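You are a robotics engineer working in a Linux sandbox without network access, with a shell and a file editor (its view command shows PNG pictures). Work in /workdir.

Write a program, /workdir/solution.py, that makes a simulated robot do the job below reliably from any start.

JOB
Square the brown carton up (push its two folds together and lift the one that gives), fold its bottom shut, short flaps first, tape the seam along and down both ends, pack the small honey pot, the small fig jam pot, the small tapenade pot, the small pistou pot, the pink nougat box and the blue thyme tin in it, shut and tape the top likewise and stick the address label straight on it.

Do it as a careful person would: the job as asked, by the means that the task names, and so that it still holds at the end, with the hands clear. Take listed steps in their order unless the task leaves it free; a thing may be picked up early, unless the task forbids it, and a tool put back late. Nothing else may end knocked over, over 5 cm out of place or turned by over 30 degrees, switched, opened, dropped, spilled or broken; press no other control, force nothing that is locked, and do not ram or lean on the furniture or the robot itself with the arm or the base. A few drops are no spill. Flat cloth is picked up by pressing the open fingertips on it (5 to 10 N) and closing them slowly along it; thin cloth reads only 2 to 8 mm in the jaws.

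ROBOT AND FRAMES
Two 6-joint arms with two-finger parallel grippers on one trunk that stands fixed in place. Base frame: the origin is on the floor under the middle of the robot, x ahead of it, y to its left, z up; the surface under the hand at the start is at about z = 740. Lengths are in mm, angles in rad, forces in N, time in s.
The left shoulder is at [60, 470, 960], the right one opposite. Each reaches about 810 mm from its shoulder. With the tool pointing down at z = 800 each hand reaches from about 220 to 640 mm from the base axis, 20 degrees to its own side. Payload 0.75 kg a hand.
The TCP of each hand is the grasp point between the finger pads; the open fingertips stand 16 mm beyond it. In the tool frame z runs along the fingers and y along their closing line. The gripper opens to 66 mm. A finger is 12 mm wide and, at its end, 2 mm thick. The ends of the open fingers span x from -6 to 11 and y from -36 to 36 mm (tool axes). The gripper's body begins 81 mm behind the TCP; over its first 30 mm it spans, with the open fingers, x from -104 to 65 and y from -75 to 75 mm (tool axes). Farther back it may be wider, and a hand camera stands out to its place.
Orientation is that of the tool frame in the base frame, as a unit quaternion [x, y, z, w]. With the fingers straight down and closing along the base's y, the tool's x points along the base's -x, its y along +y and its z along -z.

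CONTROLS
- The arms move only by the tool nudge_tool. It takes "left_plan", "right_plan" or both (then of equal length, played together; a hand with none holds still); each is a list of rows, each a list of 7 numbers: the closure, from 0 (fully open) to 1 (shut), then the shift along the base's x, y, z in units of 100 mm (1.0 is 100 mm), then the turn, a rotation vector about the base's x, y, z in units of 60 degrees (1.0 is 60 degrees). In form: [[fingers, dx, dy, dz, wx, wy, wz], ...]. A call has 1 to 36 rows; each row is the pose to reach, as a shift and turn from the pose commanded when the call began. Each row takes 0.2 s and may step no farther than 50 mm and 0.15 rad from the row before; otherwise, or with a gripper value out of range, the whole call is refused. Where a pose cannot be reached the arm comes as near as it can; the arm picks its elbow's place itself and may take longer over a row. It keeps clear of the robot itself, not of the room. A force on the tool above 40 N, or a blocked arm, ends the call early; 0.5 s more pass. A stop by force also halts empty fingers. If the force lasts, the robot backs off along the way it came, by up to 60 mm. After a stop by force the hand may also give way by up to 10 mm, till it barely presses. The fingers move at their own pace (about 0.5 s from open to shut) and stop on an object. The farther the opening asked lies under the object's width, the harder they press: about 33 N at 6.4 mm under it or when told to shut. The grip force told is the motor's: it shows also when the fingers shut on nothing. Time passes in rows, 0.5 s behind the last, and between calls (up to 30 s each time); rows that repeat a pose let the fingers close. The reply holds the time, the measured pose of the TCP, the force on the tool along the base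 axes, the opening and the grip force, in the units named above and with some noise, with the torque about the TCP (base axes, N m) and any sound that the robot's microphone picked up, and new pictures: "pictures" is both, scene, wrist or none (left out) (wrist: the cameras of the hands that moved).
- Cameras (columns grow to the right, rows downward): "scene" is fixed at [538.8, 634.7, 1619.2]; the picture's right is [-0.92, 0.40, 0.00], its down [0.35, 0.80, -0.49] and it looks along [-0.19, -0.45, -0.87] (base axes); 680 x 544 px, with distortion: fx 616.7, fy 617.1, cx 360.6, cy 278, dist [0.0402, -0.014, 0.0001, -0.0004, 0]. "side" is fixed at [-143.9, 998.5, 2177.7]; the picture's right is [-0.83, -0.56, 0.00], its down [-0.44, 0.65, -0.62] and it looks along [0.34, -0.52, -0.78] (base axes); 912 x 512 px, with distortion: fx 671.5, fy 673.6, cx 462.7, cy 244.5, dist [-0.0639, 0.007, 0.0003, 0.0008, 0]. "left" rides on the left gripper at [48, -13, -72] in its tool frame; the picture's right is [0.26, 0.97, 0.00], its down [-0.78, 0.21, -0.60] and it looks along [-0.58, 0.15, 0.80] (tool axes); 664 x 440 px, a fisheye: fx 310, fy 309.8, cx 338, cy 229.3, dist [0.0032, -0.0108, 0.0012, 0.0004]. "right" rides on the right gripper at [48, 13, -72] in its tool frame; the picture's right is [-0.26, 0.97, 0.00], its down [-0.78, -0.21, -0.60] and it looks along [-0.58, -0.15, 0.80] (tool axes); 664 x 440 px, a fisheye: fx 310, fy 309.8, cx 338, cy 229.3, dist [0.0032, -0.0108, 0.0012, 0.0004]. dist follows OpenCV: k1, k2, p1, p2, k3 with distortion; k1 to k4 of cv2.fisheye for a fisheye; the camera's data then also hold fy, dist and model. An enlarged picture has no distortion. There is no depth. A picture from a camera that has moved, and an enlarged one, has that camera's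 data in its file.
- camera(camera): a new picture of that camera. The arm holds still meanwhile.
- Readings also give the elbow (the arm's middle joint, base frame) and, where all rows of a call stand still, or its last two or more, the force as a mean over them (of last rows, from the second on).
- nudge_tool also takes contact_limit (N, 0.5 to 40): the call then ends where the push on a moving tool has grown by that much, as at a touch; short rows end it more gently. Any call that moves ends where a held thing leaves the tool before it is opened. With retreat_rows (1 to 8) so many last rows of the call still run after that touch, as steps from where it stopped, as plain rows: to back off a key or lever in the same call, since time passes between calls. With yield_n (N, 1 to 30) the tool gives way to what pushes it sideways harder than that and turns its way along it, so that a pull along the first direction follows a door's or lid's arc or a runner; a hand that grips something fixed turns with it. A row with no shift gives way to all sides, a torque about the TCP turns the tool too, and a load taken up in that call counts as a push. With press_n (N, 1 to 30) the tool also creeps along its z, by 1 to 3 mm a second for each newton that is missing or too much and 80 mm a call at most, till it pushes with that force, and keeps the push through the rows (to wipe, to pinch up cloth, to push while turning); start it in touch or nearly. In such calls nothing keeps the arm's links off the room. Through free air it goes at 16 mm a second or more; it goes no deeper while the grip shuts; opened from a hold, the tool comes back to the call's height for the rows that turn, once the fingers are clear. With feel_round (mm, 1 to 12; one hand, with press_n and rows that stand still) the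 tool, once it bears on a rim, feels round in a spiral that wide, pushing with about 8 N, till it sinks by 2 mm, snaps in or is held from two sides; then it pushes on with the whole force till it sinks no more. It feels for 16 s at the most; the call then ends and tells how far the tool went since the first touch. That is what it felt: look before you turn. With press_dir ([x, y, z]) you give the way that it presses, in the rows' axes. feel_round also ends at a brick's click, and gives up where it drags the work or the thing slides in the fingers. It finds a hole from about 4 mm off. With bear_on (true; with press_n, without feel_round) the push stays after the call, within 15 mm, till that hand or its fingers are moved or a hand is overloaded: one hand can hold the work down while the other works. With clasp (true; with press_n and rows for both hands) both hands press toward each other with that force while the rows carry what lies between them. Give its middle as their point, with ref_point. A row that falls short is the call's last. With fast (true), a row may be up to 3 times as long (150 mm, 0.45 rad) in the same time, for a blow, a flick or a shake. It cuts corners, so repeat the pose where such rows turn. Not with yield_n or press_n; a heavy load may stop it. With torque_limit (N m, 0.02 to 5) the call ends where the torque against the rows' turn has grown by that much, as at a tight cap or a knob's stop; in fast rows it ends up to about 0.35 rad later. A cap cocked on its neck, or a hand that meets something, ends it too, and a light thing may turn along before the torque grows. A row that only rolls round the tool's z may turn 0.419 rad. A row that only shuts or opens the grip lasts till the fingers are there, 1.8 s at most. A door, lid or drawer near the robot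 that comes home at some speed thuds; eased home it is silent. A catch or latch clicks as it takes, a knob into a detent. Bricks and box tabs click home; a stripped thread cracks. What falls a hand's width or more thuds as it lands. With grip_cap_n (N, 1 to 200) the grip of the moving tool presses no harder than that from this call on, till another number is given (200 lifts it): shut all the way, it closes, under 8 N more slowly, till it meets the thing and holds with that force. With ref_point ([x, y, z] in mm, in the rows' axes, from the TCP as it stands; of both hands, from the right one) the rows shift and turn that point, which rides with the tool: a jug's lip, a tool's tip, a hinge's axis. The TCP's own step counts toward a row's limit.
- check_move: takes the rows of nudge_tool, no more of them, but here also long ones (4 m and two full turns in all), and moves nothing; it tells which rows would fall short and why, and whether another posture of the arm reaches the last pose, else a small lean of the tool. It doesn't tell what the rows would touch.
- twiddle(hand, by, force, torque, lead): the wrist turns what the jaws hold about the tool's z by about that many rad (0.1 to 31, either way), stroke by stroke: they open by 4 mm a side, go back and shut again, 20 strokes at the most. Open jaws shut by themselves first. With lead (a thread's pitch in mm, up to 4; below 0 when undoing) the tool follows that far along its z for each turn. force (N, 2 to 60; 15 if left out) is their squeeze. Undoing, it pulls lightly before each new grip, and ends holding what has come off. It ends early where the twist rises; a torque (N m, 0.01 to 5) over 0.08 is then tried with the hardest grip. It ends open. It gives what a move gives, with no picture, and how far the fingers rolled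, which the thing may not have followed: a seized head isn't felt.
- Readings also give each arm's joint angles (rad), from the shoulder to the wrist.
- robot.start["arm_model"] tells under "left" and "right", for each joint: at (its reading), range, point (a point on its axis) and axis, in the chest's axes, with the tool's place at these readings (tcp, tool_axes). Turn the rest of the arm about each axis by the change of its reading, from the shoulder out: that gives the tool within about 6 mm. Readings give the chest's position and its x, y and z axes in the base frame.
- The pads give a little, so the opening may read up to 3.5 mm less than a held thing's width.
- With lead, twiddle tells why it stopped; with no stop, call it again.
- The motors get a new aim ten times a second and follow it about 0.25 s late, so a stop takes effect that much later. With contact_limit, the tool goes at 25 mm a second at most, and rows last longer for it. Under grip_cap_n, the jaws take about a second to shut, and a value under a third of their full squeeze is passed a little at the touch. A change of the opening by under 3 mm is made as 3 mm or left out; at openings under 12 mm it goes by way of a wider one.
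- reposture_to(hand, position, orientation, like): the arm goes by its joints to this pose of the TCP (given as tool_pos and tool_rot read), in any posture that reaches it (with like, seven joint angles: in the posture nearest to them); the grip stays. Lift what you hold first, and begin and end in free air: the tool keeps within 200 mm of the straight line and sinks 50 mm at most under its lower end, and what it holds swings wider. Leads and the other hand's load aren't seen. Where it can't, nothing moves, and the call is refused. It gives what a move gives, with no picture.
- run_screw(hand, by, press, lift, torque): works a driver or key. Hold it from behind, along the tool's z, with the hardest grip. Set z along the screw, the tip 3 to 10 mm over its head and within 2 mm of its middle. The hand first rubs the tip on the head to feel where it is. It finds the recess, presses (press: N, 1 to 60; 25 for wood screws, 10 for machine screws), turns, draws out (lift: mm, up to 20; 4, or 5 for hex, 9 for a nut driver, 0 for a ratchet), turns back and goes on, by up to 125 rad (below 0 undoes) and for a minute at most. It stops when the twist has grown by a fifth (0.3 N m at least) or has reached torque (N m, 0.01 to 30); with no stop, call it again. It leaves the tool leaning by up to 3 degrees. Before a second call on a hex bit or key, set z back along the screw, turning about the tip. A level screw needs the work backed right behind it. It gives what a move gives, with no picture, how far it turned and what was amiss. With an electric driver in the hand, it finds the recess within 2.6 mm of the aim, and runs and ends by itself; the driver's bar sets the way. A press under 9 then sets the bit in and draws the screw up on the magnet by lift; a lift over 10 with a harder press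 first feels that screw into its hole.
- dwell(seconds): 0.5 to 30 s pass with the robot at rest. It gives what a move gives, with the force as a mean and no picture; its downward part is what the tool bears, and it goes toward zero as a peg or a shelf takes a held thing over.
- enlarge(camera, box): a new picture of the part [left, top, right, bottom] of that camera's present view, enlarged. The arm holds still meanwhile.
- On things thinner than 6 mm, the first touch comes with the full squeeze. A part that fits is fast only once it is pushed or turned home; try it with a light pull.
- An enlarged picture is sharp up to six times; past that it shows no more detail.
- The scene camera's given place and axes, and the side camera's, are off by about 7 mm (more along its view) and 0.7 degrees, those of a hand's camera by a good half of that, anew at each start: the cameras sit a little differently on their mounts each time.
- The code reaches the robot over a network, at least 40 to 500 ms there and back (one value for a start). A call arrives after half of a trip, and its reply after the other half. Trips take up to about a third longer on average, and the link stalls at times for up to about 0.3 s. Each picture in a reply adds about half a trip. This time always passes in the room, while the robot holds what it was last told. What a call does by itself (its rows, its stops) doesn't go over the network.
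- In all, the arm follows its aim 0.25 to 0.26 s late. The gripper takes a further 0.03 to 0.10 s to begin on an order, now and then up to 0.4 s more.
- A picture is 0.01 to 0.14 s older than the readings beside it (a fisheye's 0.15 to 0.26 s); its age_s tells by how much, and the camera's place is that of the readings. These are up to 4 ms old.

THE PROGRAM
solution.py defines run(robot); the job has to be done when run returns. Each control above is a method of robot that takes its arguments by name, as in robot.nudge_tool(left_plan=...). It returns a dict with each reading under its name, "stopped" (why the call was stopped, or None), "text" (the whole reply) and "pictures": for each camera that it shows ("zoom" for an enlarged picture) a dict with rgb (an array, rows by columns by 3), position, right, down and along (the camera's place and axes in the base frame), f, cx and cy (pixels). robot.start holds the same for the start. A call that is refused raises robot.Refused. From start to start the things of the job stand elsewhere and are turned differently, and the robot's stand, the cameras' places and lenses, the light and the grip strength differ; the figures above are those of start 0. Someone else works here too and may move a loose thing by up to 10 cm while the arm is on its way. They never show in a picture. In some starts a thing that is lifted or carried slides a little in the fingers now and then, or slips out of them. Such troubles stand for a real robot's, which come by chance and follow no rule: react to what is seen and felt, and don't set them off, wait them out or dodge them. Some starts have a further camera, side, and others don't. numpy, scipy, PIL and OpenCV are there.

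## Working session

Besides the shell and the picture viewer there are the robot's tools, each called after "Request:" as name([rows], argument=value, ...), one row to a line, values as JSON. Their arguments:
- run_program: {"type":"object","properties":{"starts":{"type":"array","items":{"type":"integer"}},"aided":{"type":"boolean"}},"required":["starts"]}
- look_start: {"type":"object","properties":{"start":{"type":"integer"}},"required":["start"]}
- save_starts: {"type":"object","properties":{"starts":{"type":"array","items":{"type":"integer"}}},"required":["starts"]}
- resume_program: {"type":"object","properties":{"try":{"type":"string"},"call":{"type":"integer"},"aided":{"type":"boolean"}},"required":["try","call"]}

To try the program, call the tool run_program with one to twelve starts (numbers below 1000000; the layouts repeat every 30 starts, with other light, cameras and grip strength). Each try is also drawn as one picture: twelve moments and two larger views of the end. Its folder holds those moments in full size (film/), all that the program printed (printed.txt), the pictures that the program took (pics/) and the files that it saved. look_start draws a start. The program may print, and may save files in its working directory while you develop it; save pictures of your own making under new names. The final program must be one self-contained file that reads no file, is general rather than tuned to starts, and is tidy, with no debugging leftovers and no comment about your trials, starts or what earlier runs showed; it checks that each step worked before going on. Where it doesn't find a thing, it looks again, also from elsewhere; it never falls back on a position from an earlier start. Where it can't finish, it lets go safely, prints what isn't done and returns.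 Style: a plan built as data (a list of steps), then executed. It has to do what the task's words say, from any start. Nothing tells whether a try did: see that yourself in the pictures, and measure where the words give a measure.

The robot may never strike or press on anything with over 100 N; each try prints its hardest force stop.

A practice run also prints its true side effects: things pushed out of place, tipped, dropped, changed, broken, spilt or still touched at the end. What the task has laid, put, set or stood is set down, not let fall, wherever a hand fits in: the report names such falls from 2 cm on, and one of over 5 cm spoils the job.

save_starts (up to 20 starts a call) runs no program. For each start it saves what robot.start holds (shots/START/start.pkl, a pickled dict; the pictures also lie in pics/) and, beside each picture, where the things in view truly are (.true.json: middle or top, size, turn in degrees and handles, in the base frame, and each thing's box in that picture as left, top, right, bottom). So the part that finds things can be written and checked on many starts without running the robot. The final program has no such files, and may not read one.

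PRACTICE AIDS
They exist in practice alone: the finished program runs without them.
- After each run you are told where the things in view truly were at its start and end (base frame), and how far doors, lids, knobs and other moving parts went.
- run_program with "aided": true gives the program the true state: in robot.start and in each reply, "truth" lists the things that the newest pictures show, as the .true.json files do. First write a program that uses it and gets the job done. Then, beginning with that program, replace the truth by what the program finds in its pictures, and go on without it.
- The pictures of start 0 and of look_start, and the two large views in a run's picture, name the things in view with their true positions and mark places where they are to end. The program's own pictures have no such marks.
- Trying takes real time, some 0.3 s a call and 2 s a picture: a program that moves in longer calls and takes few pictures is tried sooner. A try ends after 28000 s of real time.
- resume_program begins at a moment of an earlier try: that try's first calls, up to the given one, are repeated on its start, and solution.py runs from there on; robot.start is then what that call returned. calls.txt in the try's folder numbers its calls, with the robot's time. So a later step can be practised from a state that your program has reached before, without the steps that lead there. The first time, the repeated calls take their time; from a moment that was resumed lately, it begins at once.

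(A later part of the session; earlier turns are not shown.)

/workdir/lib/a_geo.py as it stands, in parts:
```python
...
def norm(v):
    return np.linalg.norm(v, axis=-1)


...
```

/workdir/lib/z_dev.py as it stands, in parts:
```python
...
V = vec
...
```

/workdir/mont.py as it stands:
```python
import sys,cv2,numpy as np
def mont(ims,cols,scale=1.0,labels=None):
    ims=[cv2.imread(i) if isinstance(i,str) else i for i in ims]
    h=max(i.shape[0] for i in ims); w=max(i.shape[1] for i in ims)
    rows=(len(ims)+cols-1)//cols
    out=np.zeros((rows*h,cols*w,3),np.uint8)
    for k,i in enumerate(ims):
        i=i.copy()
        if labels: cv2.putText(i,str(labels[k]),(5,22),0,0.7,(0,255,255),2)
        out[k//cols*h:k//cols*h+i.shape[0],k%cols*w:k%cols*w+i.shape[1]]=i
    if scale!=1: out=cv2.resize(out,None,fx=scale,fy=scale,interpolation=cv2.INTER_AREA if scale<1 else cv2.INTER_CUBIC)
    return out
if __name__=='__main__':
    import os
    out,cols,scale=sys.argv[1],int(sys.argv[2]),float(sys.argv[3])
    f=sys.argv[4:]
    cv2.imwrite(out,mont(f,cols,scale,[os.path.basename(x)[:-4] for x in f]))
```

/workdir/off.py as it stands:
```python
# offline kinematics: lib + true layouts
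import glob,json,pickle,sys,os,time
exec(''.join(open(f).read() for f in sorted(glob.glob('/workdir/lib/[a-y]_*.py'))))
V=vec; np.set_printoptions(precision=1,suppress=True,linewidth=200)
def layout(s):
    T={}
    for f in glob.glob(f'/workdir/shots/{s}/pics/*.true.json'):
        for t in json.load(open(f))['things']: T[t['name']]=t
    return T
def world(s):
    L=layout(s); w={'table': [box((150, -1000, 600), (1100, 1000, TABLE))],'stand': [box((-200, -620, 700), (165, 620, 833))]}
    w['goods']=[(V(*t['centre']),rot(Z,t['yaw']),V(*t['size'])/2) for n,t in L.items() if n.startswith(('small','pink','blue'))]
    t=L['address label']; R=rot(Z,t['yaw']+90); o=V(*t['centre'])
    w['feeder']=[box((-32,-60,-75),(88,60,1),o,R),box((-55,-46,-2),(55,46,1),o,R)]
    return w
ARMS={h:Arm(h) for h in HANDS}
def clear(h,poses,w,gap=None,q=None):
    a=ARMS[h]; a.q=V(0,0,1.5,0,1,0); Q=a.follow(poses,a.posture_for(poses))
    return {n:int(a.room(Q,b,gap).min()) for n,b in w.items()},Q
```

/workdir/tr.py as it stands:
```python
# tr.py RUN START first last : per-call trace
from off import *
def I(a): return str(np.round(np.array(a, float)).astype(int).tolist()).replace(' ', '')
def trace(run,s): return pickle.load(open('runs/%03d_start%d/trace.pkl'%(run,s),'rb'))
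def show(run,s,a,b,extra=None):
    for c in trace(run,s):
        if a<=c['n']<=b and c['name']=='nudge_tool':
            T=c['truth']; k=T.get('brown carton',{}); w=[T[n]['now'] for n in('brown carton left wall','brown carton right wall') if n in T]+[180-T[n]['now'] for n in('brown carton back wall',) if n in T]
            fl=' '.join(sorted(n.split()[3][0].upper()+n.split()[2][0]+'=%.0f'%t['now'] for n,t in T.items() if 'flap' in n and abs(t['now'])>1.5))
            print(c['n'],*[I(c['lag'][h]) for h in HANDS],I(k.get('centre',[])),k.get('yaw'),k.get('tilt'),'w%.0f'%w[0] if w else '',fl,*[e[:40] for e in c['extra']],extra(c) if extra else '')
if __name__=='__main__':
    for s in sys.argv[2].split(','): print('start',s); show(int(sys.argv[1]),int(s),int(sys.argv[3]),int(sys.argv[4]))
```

Request:
run_program(starts=[23,18,10,16,5], aided=true)

```text
start 23: the program ran to its end; ended at 430 s after 209 calls; force stops 0; side effects: none; picture: runs/064_start23/film.png
truly, at the start (base frame, mm): brown carton middle [440.0, 125.0, 742.0], turned -90.0 degrees; small honey pot middle [445.0, 290.0, 769.0], turned -177.0 degrees; brown carton inside top [400.0, 125.0, 838.0], turned -90.0 degrees; small fig jam pot middle [358.0, 286.0, 769.0], turned -177.0 degrees; small tapenade pot middle [441.0, 372.0, 769.0], turned -177.0 degrees; small pistou pot middle [353.0, 367.0, 769.0], turned -177.0 degrees; pink nougat box middle [437.0, 454.0, 762.0], turned -177.0 degrees; blue thyme tin middle [349.0, 449.0, 765.0], turned -177.0 degrees; address label middle [492.0, -265.0, 815.0], turned -90.0 degrees; brown carton back bottom flap middle [346.0, -65.0, 752.0], turned to 0.0 degrees (shut 90.0, open 0.0); brown carton right bottom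 flap middle [350.0, -75.0, 745.0], turned to -0.0 degrees (shut 90.0, open 0.0); brown carton left bottom flap middle [350.0, 135.0, 749.0], turned to 0.0 degrees (shut 90.0, open 0.0); brown carton front bottom flap middle [346.0, 125.0, 742.0], turned to 0.0 degrees (shut 90.0, open 0.0); brown carton back wall middle [440.0, -65.0, 752.0], turned to 178.0 degrees (shut 90.0, open 0.0); preserves board middle [397.0, 370.0, 744.0], turned -177.0 degrees; brown carton right wall middle [440.0, -75.0, 745.0], turned to 2.0 degrees (shut 90.0, open 0.0)
truly, at the end (base frame, mm): brown carton middle [397.0, 52.0, 881.0], turned -179.0 degrees; small honey pot middle [445.0, 290.0, 769.0], turned -177.0 degrees; brown carton inside top [398.0, -44.0, 921.0], turned -179.0 degrees; small fig jam pot middle [358.0, 286.0, 769.0], turned -177.0 degrees; small tapenade pot middle [441.0, 372.0, 769.0], turned -177.0 degrees; small pistou pot middle [353.0, 367.0, 769.0], turned -177.0 degrees; pink nougat box middle [437.0, 454.0, 762.0], turned -177.0 degrees; blue thyme tin middle [349.0, 449.0, 765.0], turned -177.0 degrees; address label middle [492.0, -265.0, 815.0], turned -90.0 degrees; red tape gun middle [446.0, -400.0, 769.0], turned 1.0 degrees; brown carton front bottom flap middle [397.0, 4.0, 927.0], turned to 90.0 degrees (shut 90.0, open 0.0); brown carton right bottom flap middle [336.0, -47.0, 923.0], turned to 89.9 degrees (shut 90.0, open 0.0); label feeder middle [520.0, -265.0, 777.0], turned -90.0 degrees; brown carton right wall middle [288.0, -46.0, 881.0], turned to 88.0 degrees (shut 90.0, open 0.0); brown carton left bottom flap middle [453.0, -42.0, 923.0], turned to 89.9 degrees (shut 90.0, open 0.0); brown carton back bottom flap middle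 [392.0, -93.0, 927.0], turned to 90.2 degrees (shut 90.0, open 0.0)
truly, parts that move: brown carton back bottom flap turns from 90 (shut) to 0 (open) degrees: 0 at the start, -0.5 to 90.3 on the way, 90.2 at the end; brown carton right bottom flap turns from 90 (shut) to 0 (open) degrees: -0 at the start, -0 to 121.9 on the way, 89.9 at the end; brown carton left bottom flap turns from 90 (shut) to 0 (open) degrees: 0 at the start, 0 to 124.3 on the way, 89.9 at the end; brown carton front bottom flap turns from 90 (shut) to 0 (open) degrees: 0 at the start, -0.8 to 90.3 on the way, 90 at the end; brown carton back wall turns from 90 (shut) to 0 (open) degrees: 178 at the start, 45 to 178 on the way, 92 at the end; brown carton right wall turns from 90 (shut) to 0 (open) degrees: 2 at the start, 2 to 135 on the way, 88 at the end; brown carton back top flap turns from 90 (shut) to 0 (open) degrees: 0 at the start, 0 to 0.2 on the way, 0.2 at the end; brown carton right top flap turns from 90 (shut) to 0 (open) degrees: -0 at the start, -0 to -0 on the way, -0 at the end
[0] #0 0s calibrate
  gauge [-3.7  1.2  0.1]
[1] #56 91s survey
[2] #62 97s slide_flat
  flat [436,126,0] off [0. 0. 0.]
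  flat [383,101,-1] off [-1.7  1.2 -0.9]
[3] #77 119s square
  carton off [-10,-51,0,16] flaps [0,0,0,0] 
[4] #97 167s tip
  carton off [-3,-2,-2,-2] flaps [0,0,0,0] 
[5] #113 199s fold_short
  carton off [0,0,0,-1] flaps [65,64,0,0] 
[6] #127 228s swing
  carton off [-5,-5,1,2] flaps [65,64,-1,0] 
[7] #138 248s fold_long
  carton off [-6,11,0,2] flaps [90,90,87,90] 
[8] #172 330s take_gun
  gun off [0,0,0] 0
[9] #183 352s tape
  heard heard: ripheard: snap [90,90,90,90]
[10] #203 409s put_gun
[end] #209 430s

start 18: the program ran to its end; ended at 161 s after 97 calls; force stops 0; side effects: pc carton right is still touched; picture: runs/064_start18/film.png
truly, at the start (base frame, mm): brown carton middle [434.0, 68.0, 742.0], turned -80.0 degrees; small honey pot middle [392.0, 293.0, 769.0], turned 122.0 degrees; brown carton inside top [396.0, 61.0, 838.0], turned -80.0 degrees; small fig jam pot middle [346.0, 368.0, 769.0], turned 122.0 degrees; small tapenade pot middle [462.0, 336.0, 769.0], turned 122.0 degrees; small pistou pot middle [415.0, 411.0, 769.0], turned 122.0 degrees; pink nougat box middle [531.0, 379.0, 762.0], turned 122.0 degrees; blue thyme tin middle [485.0, 454.0, 765.0], turned 122.0 degrees; address label middle [457.0, -307.0, 815.0], turned -86.0 degrees; brown carton left bottom flap middle [344.0, 62.0, 749.0], turned to 0.0 degrees (shut 90.0, open 0.0); brown carton front bottom flap middle [342.0, 52.0, 742.0], turned to 0.0 degrees (shut 90.0, open 0.0); brown carton left wall middle [433.0, 78.0, 749.0], turned to 2.0 degrees (shut 90.0, open 0.0); brown carton back bottom flap middle [375.0, -135.0, 752.0], turned to 0.0 degrees (shut 90.0, open 0.0); brown carton right bottom flap middle [381.0, -145.0, 745.0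], turned to -0.0 degrees (shut 90.0, open 0.0); brown carton back wall middle [468.0, -119.0, 752.0], turned to 178.0 degrees (shut 90.0, open 0.0); brown carton left top flap middle [521.0, 94.0, 749.0], turned to 0.0 degrees (shut 90.0, open 0.0)
truly, at the end (base frame, mm): brown carton middle [384.0, -118.0, 765.0], turned -89.0 degrees; small honey pot middle [392.0, 293.0, 769.0], turned 122.0 degrees; brown carton inside top [344.0, -97.0, 860.0], turned -89.0 degrees; small fig jam pot middle [346.0, 368.0, 769.0], turned 122.0 degrees; small tapenade pot middle [462.0, 336.0, 769.0], turned 122.0 degrees; small pistou pot middle [415.0, 411.0, 769.0], turned 122.0 degrees; pink nougat box middle [531.0, 379.0, 762.0], turned 122.0 degrees; blue thyme tin middle [485.0, 454.0, 765.0], turned 122.0 degrees; address label middle [457.0, -307.0, 815.0], turned -86.0 degrees; brown carton back wall middle [384.0, -71.0, 953.0], turned to 88.9 degrees (shut 90.0, open 0.0); brown carton back bottom flap middle [290.0, -72.0, 953.0], turned to 0.0 degrees (shut 90.0, open 0.0); brown carton right wall middle [386.0, -198.0, 883.0], turned to 91.1 degrees (shut 90.0, open 0.0); brown carton right bottom flap middle [296.0, -200.0, 883.0], turned to -0.0 degrees (shut 90.0, open 0.0); brown carton back top flap middle [477.0, -69.0, 953.0], turned to 0.0 degrees (shut 90.0, open 0.0); brown carton right top flap middle [476.0, -197.0, 883.0], turned to -0.1 degrees (shut 90.0, open 0.0); brown carton left wall middle [382.0, 10.0, 835.0], turned to 91.1 degrees (shut 90.0, open 0.0)
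truly, parts that move: brown carton left bottom flap turns from 90 (shut) to 0 (open) degrees: 0 at the start, 0 to 0 on the way, 0 at the end; brown carton front bottom flap turns from 90 (shut) to 0 (open) degrees: 0 at the start, 0 to 0 on the way, 0 at the end; brown carton left wall turns from 90 (shut) to 0 (open) degrees: 2 at the start, 2 to 135 on the way, 91.1 at the end; brown carton back bottom flap turns from 90 (shut) to 0 (open) degrees: 0 at the start, 0 to 0 on the way, 0 at the end; brown carton right bottom flap turns from 90 (shut) to 0 (open) degrees: -0 at the start, -0 to -0 on the way, -0 at the end; brown carton back wall turns from 90 (shut) to 0 (open) degrees: 178 at the start, 45 to 178 on the way, 88.9 at the end; brown carton left top flap turns from 90 (shut) to 0 (open) degrees: 0 at the start, 0 to 0 on the way, 0 at the end; brown carton back top flap turns from 90 (shut) to 0 (open) degrees: 0 at the start, 0 to 0 on the way, 0 at the end
[0] #0 0s calibrate
  gauge [ 2.9 -3.5 -0.5]
[1] #56 87s survey
[2] #62 93s slide_flat
  flat [437,64,10] off [0. 0. 0.]
  flat [382,81,1] off [-3.   0.9  0.5]
[3] #77 115s square
  carton off [3,-81,0,-9] flaps [0,0,0,0] res 45/8
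TROUBLE 3 97 carton is not as expected ['square', 'see_carton']

start 10: the program ran to its end; ended at 182 s after 97 calls; force stops 0; side effects: pc carton right is still touched; picture: runs/064_start10/film.png
truly, at the start (base frame, mm): brown carton middle [381.0, 119.0, 742.0], turned -99.0 degrees; small honey pot middle [317.0, 321.0, 769.0], turned 115.0 degrees; brown carton inside top [342.0, 126.0, 838.0], turned -99.0 degrees; small fig jam pot middle [280.0, 401.0, 769.0], turned 115.0 degrees; small tapenade pot middle [391.0, 356.0, 769.0], turned 115.0 degrees; small pistou pot middle [354.0, 436.0, 769.0], turned 115.0 degrees; pink nougat box middle [466.0, 391.0, 762.0], turned 115.0 degrees; blue thyme tin middle [428.0, 470.0, 765.0], turned 115.0 degrees; address label middle [440.0, -253.0, 815.0], turned -88.0 degrees; brown carton back bottom flap middle [257.0, -53.0, 752.0], turned to 0.0 degrees (shut 90.0, open 0.0); brown carton left bottom flap middle [294.0, 144.0, 749.0], turned to 0.0 degrees (shut 90.0, open 0.0); brown carton front bottom flap middle [289.0, 135.0, 742.0], turned to 0.0 degrees (shut 90.0, open 0.0); brown carton back wall middle [350.0, -68.0, 752.0], turned to 178.0 degrees (shut 90.0, open 0.0); preserves board middle [373.0, 396.0, 744.0], turned 115.0 degrees; brown carton left wall middle [383.0, 129.0, 749.0], turned to 2.0 degrees (shut 90.0, open 0.0); brown carton back top flap middle [443.0, -83.0, 752.0], turned to 0.0 degrees (shut 90.0, open 0.0)
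truly, at the end (base frame, mm): brown carton middle [390.0, -87.0, 763.0], turned -91.0 degrees; small honey pot middle [317.0, 321.0, 769.0], turned 115.0 degrees; small fig jam pot middle [280.0, 401.0, 769.0], turned 115.0 degrees; small tapenade pot middle [391.0, 356.0, 769.0], turned 115.0 degrees; small pistou pot middle [354.0, 436.0, 769.0], turned 115.0 degrees; pink nougat box middle [466.0, 391.0, 762.0], turned 115.0 degrees; blue thyme tin middle [428.0, 470.0, 765.0], turned 115.0 degrees; address label middle [440.0, -253.0, 815.0], turned -88.0 degrees; brown carton back wall middle [389.0, -73.0, 957.0], turned to 98.0 degrees (shut 90.0, open 0.0); brown carton back bottom flap middle [295.0, -72.0, 956.0], turned to 0.0 degrees (shut 90.0, open 0.0); brown carton right wall middle [388.0, -185.0, 882.0], turned to 82.0 degrees (shut 90.0, open 0.0); brown carton right bottom flap middle [298.0, -183.0, 881.0], turned to -0.0 degrees (shut 90.0, open 0.0); brown carton back top flap middle [483.0, -75.0, 957.0], turned to 0.0 degrees (shut 90.0, open 0.0); brown carton right top flap middle [478.0, -184.0, 882.0], turned to 2.9 degrees (shut 90.0, open 0.0); brown carton left wall middle [392.0, 24.0, 839.0], turned to 82.0 degrees (shut 90.0, open 0.0); brown carton left bottom flap middle [302.0, 26.0, 838.0], turned to 0.0 degrees (shut 90.0, open 0.0)
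truly, parts that move: brown carton back bottom flap turns from 90 (shut) to 0 (open) degrees: 0 at the start, 0 to 0 on the way, 0 at the end; brown carton left bottom flap turns from 90 (shut) to 0 (open) degrees: 0 at the start, 0 to 0 on the way, 0 at the end; brown carton front bottom flap turns from 90 (shut) to 0 (open) degrees: 0 at the start, 0 to 0.7 on the way, 0.7 at the end; brown carton back wall turns from 90 (shut) to 0 (open) degrees: 178 at the start, 45 to 178 on the way, 98 at the end; brown carton left wall turns from 90 (shut) to 0 (open) degrees: 2 at the start, 2 to 135 on the way, 82 at the end; brown carton back top flap turns from 90 (shut) to 0 (open) degrees: 0 at the start, 0 to 0 on the way, 0 at the end; brown carton right top flap turns from 90 (shut) to 0 (open) degrees: -0 at the start, -0.1 to 2.9 on the way, 2.9 at the end; brown carton left top flap turns from 90 (shut) to 0 (open) degrees: 0 at the start, 0 to 0 on the way, 0 at the end
[0] #0 0s calibrate
  gauge [-8.2  1.3 -0.3]
[1] #56 99s survey
[2] #62 106s slide_flat
  flat [373,120,-9] off [0. 0. 0.]
  flat [386,121,-1] off [ 0.8  1.2 -1.3]
[3] #77 130s square
  carton off [-5,-65,0,-3] flaps [0,0,1,0] res 44/8
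TROUBLE 3 97 carton is not as expected ['square', 'see_carton']

start 16: the program ran to its end; ended at 134 s after 90 calls; force stops 0; side effects: none; picture: runs/064_start16/film.png
truly, at the start (base frame, mm): brown carton middle [357.0, 73.0, 742.0], turned -86.0 degrees; small honey pot middle [375.0, 471.0, 769.0], turned -14.0 degrees; brown carton inside top [318.0, 70.0, 838.0], turned -86.0 degrees; small fig jam pot middle [461.0, 449.0, 769.0], turned -14.0 degrees; small tapenade pot middle [355.0, 391.0, 769.0], turned -14.0 degrees; small pistou pot middle [440.0, 369.0, 769.0], turned -14.0 degrees; pink nougat box middle [335.0, 312.0, 762.0], turned -14.0 degrees; blue thyme tin middle [420.0, 290.0, 765.0], turned -14.0 degrees; address label middle [431.0, -306.0, 815.0], turned -84.0 degrees; brown carton left wall middle [356.0, 83.0, 749.0], turned to 2.0 degrees (shut 90.0, open 0.0); brown carton back wall middle [370.0, -117.0, 752.0], turned to 178.0 degrees (shut 90.0, open 0.0); brown carton left bottom flap middle [267.0, 77.0, 749.0], turned to 0.0 degrees (shut 90.0, open 0.0); brown carton front bottom flap middle [264.0, 66.0, 742.0], turned to 0.0 degrees (shut 90.0, open 0.0); brown carton left top flap middle [446.0, 89.0, 749.0], turned to 0.0 degrees (shut 90.0, open 0.0); preserves board middle [398.0, 380.0, 744.0], turned -14.0 degrees; brown carton back bottom flap middle [277.0, -123.0, 752.0], turned to 0.0 degrees (shut 90.0, open 0.0)
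truly, at the end (base frame, mm): brown carton middle [389.0, 50.0, 742.0], turned -87.0 degrees; small honey pot middle [375.0, 471.0, 769.0], turned -14.0 degrees; brown carton inside top [350.0, 47.0, 838.0], turned -87.0 degrees; small fig jam pot middle [461.0, 449.0, 769.0], turned -14.0 degrees; small tapenade pot middle [355.0, 391.0, 769.0], turned -14.0 degrees; small pistou pot middle [440.0, 369.0, 769.0], turned -14.0 degrees; pink nougat box middle [335.0, 312.0, 762.0], turned -14.0 degrees; blue thyme tin middle [420.0, 290.0, 765.0], turned -14.0 degrees; address label middle [431.0, -310.0, 815.0], turned -80.0 degrees; brown carton back wall middle [400.0, -140.0, 752.0], turned to 178.0 degrees (shut 90.0, open 0.0); brown carton back bottom flap middle [306.0, -145.0, 752.0], turned to 0.0 degrees (shut 90.0, open 0.0); label feeder middle [458.0, -303.0, 777.0], turned -84.0 degrees; brown carton left wall middle [389.0, 60.0, 749.0], turned to 2.0 degrees (shut 90.0, open 0.0); brown carton back top flap middle [494.0, -134.0, 752.0], turned to 0.0 degrees (shut 90.0, open 0.0); brown carton left bottom flap middle [299.0, 55.0, 749.0], turned to 0.0 degrees (shut 90.0, open 0.0); preserves board middle [398.0, 380.0, 744.0], turned -14.0 degrees
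truly, parts that move: brown carton left wall turns from 90 (shut) to 0 (open) degrees: 2 at the start, 2 to 2 on the way, 2 at the end; brown carton back wall turns from 90 (shut) to 0 (open) degrees: 178 at the start, 178 to 178 on the way, 178 at the end; brown carton left bottom flap turns from 90 (shut) to 0 (open) degrees: 0 at the start, 0 to 0 on the way, 0 at the end; brown carton front bottom flap turns from 90 (shut) to 0 (open) degrees: 0 at the start, 0 to 0 on the way, 0 at the end; brown carton left top flap turns from 90 (shut) to 0 (open) degrees: 0 at the start, 0 to 0 on the way, 0 at the end; brown carton back bottom flap turns from 90 (shut) to 0 (open) degrees: 0 at the start, 0 to 0 on the way, 0 at the end; brown carton back top flap turns from 90 (shut) to 0 (open) degrees: 0 at the start, 0 to 0 on the way, 0 at the end; brown carton right bottom flap turns from 90 (shut) to 0 (open) degrees: -0 at the start, -0 to -0 on the way, -0 at the end
[0] #0 0s calibrate
  gauge [-6.1  3.2 -0. ]
[1] #56 85s survey
[2] #62 90s slide_flat
  flat [351,76,4] off [0. 0. 0.]
  flat [385,79,0] off [-0.1 -0.8 -0. ]
[3] #77 110s square
TROUBLE 3 90 the flat carton does not open ['square']

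start 5: the program ran to its end; ended at 410 s after 210 calls; force stops 0; side effects: none; picture: runs/064_start5/film.png
truly, at the start (base frame, mm): brown carton middle [437.0, 124.0, 742.0], turned -67.0 degrees; small honey pot middle [541.0, 444.0, 769.0], turned -106.0 degrees; brown carton inside top [401.0, 108.0, 838.0], turned -67.0 degrees; small fig jam pot middle [517.0, 359.0, 769.0], turned -106.0 degrees; small tapenade pot middle [462.0, 466.0, 769.0], turned -106.0 degrees; small pistou pot middle [438.0, 381.0, 769.0], turned -106.0 degrees; pink nougat box middle [383.0, 488.0, 762.0], turned -106.0 degrees; blue thyme tin middle [359.0, 404.0, 765.0], turned -106.0 degrees; address label middle [542.0, -265.0, 815.0], turned -90.0 degrees; brown carton left bottom flap middle [351.0, 98.0, 749.0], turned to 0.0 degrees (shut 90.0, open 0.0); brown carton front bottom flap middle [351.0, 87.0, 742.0], turned to 0.0 degrees (shut 90.0, open 0.0); brown carton back bottom flap middle [426.0, -88.0, 752.0], turned to 0.0 degrees (shut 90.0, open 0.0); brown carton left wall middle [433.0, 133.0, 749.0], turned to 2.0 degrees (shut 90.0, open 0.0); brown carton right bottom flap middle [433.0, -95.0, 745.0], turned to -0.0 degrees (shut 90.0, open 0.0); preserves board middle [450.0, 424.0, 744.0], turned -106.0 degrees; brown carton back wall middle [512.0, -51.0, 752.0], turned to 178.0 degrees (shut 90.0, open 0.0)
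truly, at the end (base frame, mm): brown carton middle [384.0, 56.0, 881.0], turned -179.0 degrees; small honey pot middle [541.0, 444.0, 769.0], turned -106.0 degrees; brown carton inside top [385.0, -40.0, 921.0], turned -179.0 degrees; small fig jam pot middle [517.0, 359.0, 769.0], turned -106.0 degrees; small tapenade pot middle [462.0, 466.0, 769.0], turned -106.0 degrees; small pistou pot middle [438.0, 381.0, 769.0], turned -106.0 degrees; pink nougat box middle [383.0, 488.0, 762.0], turned -106.0 degrees; blue thyme tin middle [359.0, 404.0, 765.0], turned -106.0 degrees; address label middle [542.0, -265.0, 815.0], turned -90.0 degrees; red tape gun middle [511.0, -408.0, 769.0], turned 2.0 degrees; brown carton front bottom flap middle [385.0, 8.0, 927.0], turned to 90.2 degrees (shut 90.0, open 0.0); label feeder middle [570.0, -265.0, 777.0], turned -90.0 degrees; brown carton right bottom flap middle [324.0, -43.0, 923.0], turned to 90.0 degrees (shut 90.0, open 0.0); brown carton right wall middle [276.0, -42.0, 881.0], turned to 88.1 degrees (shut 90.0, open 0.0); brown carton left bottom flap middle [441.0, -38.0, 923.0], turned to 90.0 degrees (shut 90.0, open 0.0); brown carton back bottom flap middle [380.0, -89.0, 927.0], turned to 90.2 degrees (shut 90.0, open 0.0)
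truly, parts that move: brown carton left bottom flap turns from 90 (shut) to 0 (open) degrees: 0 at the start, 0 to 125.6 on the way, 90 at the end; brown carton front bottom flap turns from 90 (shut) to 0 (open) degrees: 0 at the start, -0.3 to 90.4 on the way, 90.2 at the end; brown carton back bottom flap turns from 90 (shut) to 0 (open) degrees: 0 at the start, -0.2 to 90.3 on the way, 90.2 at the end; brown carton left wall turns from 90 (shut) to 0 (open) degrees: 2 at the start, 2 to 135 on the way, 88.1 at the end; brown carton right bottom flap turns from 90 (shut) to 0 (open) degrees: -0 at the start, -0 to 122.2 on the way, 90 at the end; brown carton back wall turns from 90 (shut) to 0 (open) degrees: 178 at the start, 45 to 178 on the way, 91.9 at the end; brown carton back top flap turns from 90 (shut) to 0 (open) degrees: 0 at the start, 0 to 0.1 on the way, 0.1 at the end; brown carton left top flap turns from 90 (shut) to 0 (open) degrees: 0 at the start, 0 to 0 on the way, 0 at the end
[0] #0 0s calibrate
  gauge [-0.   0.3  0.4]
[1] #56 84s survey
[2] #62 90s slide_flat
  flat [437,124,23] off [0. 0. 0.]
  flat [385,110,0] off [ 0.1 -0.   0.4]
[3] #77 113s square
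  carton off [-9,-50,0,14] flaps [0,0,0,0] 
[4] #97 158s tip
  carton off [-1,-1,-2,-2] flaps [0,0,1,0] 
[5] #114 189s fold_short
  carton off [-2,0,0,-2] flaps [66,64,1,0] 
[6] #128 216s swing
  carton off [-5,-4,1,2] flaps [66,64,0,0] 
[7] #139 235s fold_long
  carton off [-14,15,1,2] flaps [90,90,87,90] 
[8] #173 312s take_gun
  gun off [0,0,0] 0
[9] #184 333s tape
NO RIP
  heard heard: snap [90,90,90,90]
[10] #204 388s put_gun
[end] #210 410s
```

```bash
cd /workdir; cat > t18.py <<'E'
from tr import *
run=int(sys.argv[1])
for s in map(int,sys.argv[2].split(',')):
    print('start',s)
    def ex(c):
        t={h:c['pose'][h][0]+c['pose'][h][1]@V(*p) for h,p in (('left',(9,0,16)),('right',(0,-33,16)))}
        return I(t['left'][1:]-(0,740))+I(t['right'][1:]-(0,740))+' %.0f '%norm(t['left']-t['right'])+I(c['force']['left'])+I(c['force']['right'])
    ns=[c['n'] for c in trace(run,s) if c['step']==3]
    show(run,s,ns[0]+2,ns[-1],ex)
E
python3 t18.py 64 23,18,16; python3 tr.py 64 5 184 204
```

```text
start 23
80 [-1,0,0] [0,1,0] [387,100,742] -91.0 0 w2  [213,8][-202,15] 415 [-6,2,4][2,0,3]
81 [1,-1,-1] [0,1,-1] [387,100,742] -91.0 0 w2  [213,8][-201,14] 414 [-2,1,2][2,0,2]
82 [3,-2,4] [-1,1,0] [387,100,742] -91.0 0 w2  [212,6][-202,10] 413 [-3,1,6][1,2,3]
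83 [3,3,2] [0,-2,-2] [387,100,742] -91.0 0 w2  [209,4][-195,9] 405 [-7,7,5][-6,-5,2]
84 [0,1,2] [4,3,1] [388,102,742] -90.0 0 w2  [207,4][-191,11] 398 [-5,16,6][-6,-16,3]
85 [0,0,2] [9,2,4] [389,101,742] -89.0 0 w8  [207,4][-190,30] 397 [-4,13,4][-1,-12,-6]
86 [0,0,2] [-4,3,5] [385,102,742] -91.0 0 w14  [207,4][-185,47] 395 [-4,13,0][2,-8,5]
87 [3,0,2] [-4,5,3] [386,74,742] -92.0 0 w31  [179,4][-191,102] 384 [-7,17,5][5,-5,0]
88 [2,-2,2] [0,-1,-1] [386,-16,744] -91.0 1 w87  [92,5][-133,192] 293 [3,-2,0][-4,-8,20]
89 [0,0,1] [0,-2,-1] [386,-16,742] -91.0 0 w94  [108,6][-107,192] 284 [6,-6,-5][-3,-6,19]
90 [2,1,-2] [0,-1,-1] [386,-16,742] -91.0 0 w94  [286,231][-107,192] 394 [-1,-1,-5][-2,-4,20]
91 [2,1,0] [9,-14,9] [389,-22,742] -91.0 0 w135  [286,232][10,138] 291 [1,-2,-4][-6,-14,15]
92 [3,1,1] [0,3,7] [377,-41,742] -91.0 0 w81  [286,234][-174,191] 461 [1,-2,-2][4,4,4]
93 [3,1,1] [-1,0,0] [377,-41,742] -91.0 0 w77  [286,234][-178,234] 464 [2,-1,-2][-1,0,-5]
94 [4,2,2] [-1,-1,0] [377,-41,742] -91.0 0 w74  [286,234][-178,234] 464 [4,-2,-2][-1,0,-4]
start 18
80 [-1,1,-1] [0,0,1] [379,84,742] -89.0 0 w2  [194,7][-223,16] 417 [-4,2,3][1,1,3]
81 [0,1,-1] [0,1,0] [379,84,742] -89.0 0 w2  [193,7][-223,15] 416 [-4,2,4][1,0,3]
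82 [1,0,2] [0,1,-1] [379,84,742] -89.0 0 w2  [193,5][-223,9] 416 [-8,7,11][0,0,3]
83 [2,6,2] [1,-1,-1] [379,84,742] -89.0 0 w2  [192,5][-215,9] 407 [-10,13,12][-4,-4,2]
84 [4,0,2] [7,2,0] [382,86,742] -88.0 0 w2  [186,5][-212,10] 399 [-7,18,6][-1,-13,4]
85 [4,0,2] [9,1,3] [383,85,742] -88.0 0 w8  [186,5][-211,29] 398 [-3,13,2][1,-11,-6]
86 [4,-1,2] [-3,1,3] [379,84,742] -90.0 0 w13  [186,5][-208,46] 396 [4,8,0][1,-12,5]
87 [5,0,2] [-3,3,1] [380,62,742] -90.0 0 w30  [164,5][-209,99] 385 [-7,18,2][-2,-9,0]
88 [1,-2,4] [1,0,-1] [381,-11,744] -88.0 1 w87  [92,6][-133,192] 291 [2,-1,1][-3,-6,20]
89 [1,-2,2] [1,0,-1] [381,-11,742] -88.0 0 w94  [106,7][-106,192] 281 [6,-5,-5][-3,-5,20]
90 [1,-1,1] [0,1,-1] [380,-11,742] -88.0 0 w95  [283,233][-105,192] 391 [0,0,-4][-2,-4,21]
91 [2,-1,2] [9,-10,9] [390,-13,742] -90.0 0 w135  [284,235][14,138] 287 [1,-1,-4][-6,-13,19]
92 [3,0,4] [0,3,7] [384,-96,742] -89.0 0 w99  [284,236][-175,191] 461 [2,-2,-2][6,5,4]
93 [3,0,4] [1,1,-1] [383,-115,764] -89.0 12 w91  [284,236][-177,233] 461 [1,-1,-2][0,1,-4]
94 [3,0,4] [1,1,0] [383,-116,765] -89.0 13 w91  [284,237][-177,234] 461 [4,-2,-2][1,1,-5]
start 16
80 [1,0,0] [-3,5,4] [391,76,742] -90.0 0 w2  [191,8][-219,19] 411 [-4,3,4][-2,2,7]
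81 [3,-2,0] [-4,6,1] [391,76,742] -90.0 0 w2  [189,9][-218,16] 407 [-1,0,3][-4,3,8]
82 [3,-2,2] [-4,7,5] [391,76,742] -90.0 0 w2  [189,5][-217,14] 407 [-1,3,5][-5,2,14]
83 [3,5,2] [-1,-1,4] [391,76,742] -90.0 0 w2  [189,5][-216,14] 406 [-6,9,9][-16,-9,20]
84 [-7,-17,5] [2,16,4] [387,62,744] -87.0 1 w2  [167,8][-199,13] 366 [-4,4,2][-4,-4,1]
85 [-7,-17,5] [4,18,7] [387,62,744] -87.0 1 w2  [167,8][-196,33] 364 [0,1,-2][1,0,-6]
86 [-8,-17,5] [-9,15,6] [386,62,743] -86.0 1 w2  [168,8][-195,48] 365 [2,-3,-2][2,2,3]
87 [-5,-18,8] [-11,12,0] [389,48,742] -86.0 0 w2  [144,11][-201,98] 356 [-5,8,6][0,2,-5]
88 [-1,-11,6] [4,-2,-1] [389,49,742] -87.0 0 w2  [151,8][-216,97] 378 [-1,-2,6][3,1,-5]
89 [-2,-3,2] [7,17,21] [389,50,742] -87.0 0 w2  [196,5][-223,30] 420 [5,-4,-3][-13,-1,33]
90 [-1,-1,-1] [3,-3,-4] [389,50,742] -87.0 0 w2  [198,62][-244,67] 442 [-1,-1,-5][0,0,-4]
start 5
184 [1,1,1] [-1,0,-2] [384,60,881] -179.0 90 w88 Bb=90 Bf=87 Bl=90 Br=90 
185 [3,1,1] [0,-1,-1] [384,59,881] -179.0 90 w88 Bb=90 Bf=87 Bl=90 Br=90 
186 [3,1,1] [3,0,-4] [384,59,881] -179.0 90 w88 Bb=90 Bf=87 Bl=90 Br=90 
187 [3,1,1] [1,-4,-2] [384,59,881] -179.0 90 w88 Bb=90 Bf=87 Bl=90 Br=90 
188 [3,1,1] [1,-3,-4] [384,59,881] -179.0 90 w88 Bb=90 Bf=87 Bl=90 Br=90 heard: rip 
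189 [3,1,1] [3,-1,-1] [384,59,881] -179.0 90 w88 Bb=90 Bf=87 Bl=90 Br=90 
190 [3,1,1] [1,-1,8] [384,58,881] -179.0 90 w88 Bb=90 Bf=90 Bl=90 Br=90 heard: rip 
191 [3,2,1] [5,-3,2] [384,57,881] -179.0 90 w88 Bb=90 Bf=90 Bl=90 Br=90 heard: rip 
192 [2,1,1] [3,-3,3] [384,56,881] -179.0 90 w88 Bb=90 Bf=90 Bl=90 Br=90 
193 [3,1,1] [4,-2,1] [384,56,881] -179.0 90 w88 Bb=90 Bf=90 Bl=90 Br=90 heard: rip, rip, rip 
194 [2,1,1] [1,0,0] [384,57,881] -179.0 90 w88 Bb=90 Bf=90 Bl=90 Br=90 
195 [2,0,1] [0,0,0] [384,57,881] -179.0 90 w88 Bb=90 Bf=90 Bl=90 Br=90 
196 [2,0,1] [-2,2,-1] [384,57,881] -179.0 90 w88 Bb=90 Bf=90 Bl=90 Br=90 heard: rip 
197 [1,0,1] [4,2,-2] [384,57,881] -179.0 90 w88 Bb=90 Bf=90 Bl=90 Br=90 
198 [1,0,1] [2,1,1] [384,57,881] -179.0 90 w88 Bb=90 Bf=90 Bl=90 Br=90 heard: snap 
199 [1,0,1] [1,0,-1] [384,57,881] -179.0 90 w88 Bb=90 Bf=90 Bl=90 Br=90 
200 [1,-1,-1] [1,0,0] [384,56,881] -179.0 90 w88 Bb=90 Bf=90 Bl=90 Br=90 
```

```bash
cd /workdir; ls runs/064_start5/pics | tr '\n' ' '; cat mv.py; python3 - <<'E'
import cv2,glob,numpy as np
ims=[]
for s in (5,23):
    f=sorted(glob.glob(f'runs/064_start{s}/pics/*_left.png'))[-1]; a=cv2.imread(f)
    b=cv2.imread(sorted(glob.glob(f'runs/064_start{s}/film/*.png'))[-1]); b=cv2.resize(b[100:380,220:560],None,fx=440/280,fy=440/280)
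    ims.append(np.hstack([a,b]))
cv2.imwrite('v/a.png',np.vstack(ims))
E
```

```text
000_left.json 000_left.png 000_right.json 000_right.png 000_scene.json 000_scene.png 000_side.json 000_side.png 002_right.json 002_right.png 005_right.json 005_right.png 010_right.json 010_right.png 015_right.json 015_right.png 019_right.json 019_right.png 024_right.json 024_right.png 029_right.json 029_right.png 033_right.json 033_right.png 039_left.json 039_left.png 044_left.json 044_left.png 049_left.json 049_left.png 052_left.json 052_left.png 057_left.json 057_left.png 062_left.json 062_left.png 066_left.json 066_left.png 072_right.json 072_right.png 076_left.json 076_left.png 079_right.json 079_right.png 094_right.json 094_right.png 120_left.json 120_left.png 140_left.json 140_left.png 156_left.json 156_left.png 169_left.json 169_left.png 208_right.json 208_right.png 211_right.json 211_right.png 243_left.json 243_left.png # usage: mv.py RUN(last|number) cols scale pattern...   -> v/a.png
import sys,glob,os,cv2
from mont import mont
run=sys.argv[1]
d=sorted(glob.glob('runs/*'),key=lambda x:int(os.path.basename(x).split('_')[0]))
d=d[-1] if run=='last' else [x for x in d if int(os.path.basename(x).split('_')[0])==int(run)][0]
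f=[]
for p in sys.argv[4:]:
    f+=sorted(glob.glob(f'{d}/pics/{p}.png'))+sorted(glob.glob(f'{d}/{p}.png'))+sorted(glob.glob(f'{d}/{p}.jpg'))
if os.path.exists('v/a.png'): os.remove('v/a.png')
m=mont(f,int(sys.argv[2]),float(sys.argv[3]),[os.path.basename(x)[:-4] for x in f]); cv2.imwrite('v/a.png',m); print(d,len(f),m.shape)
```

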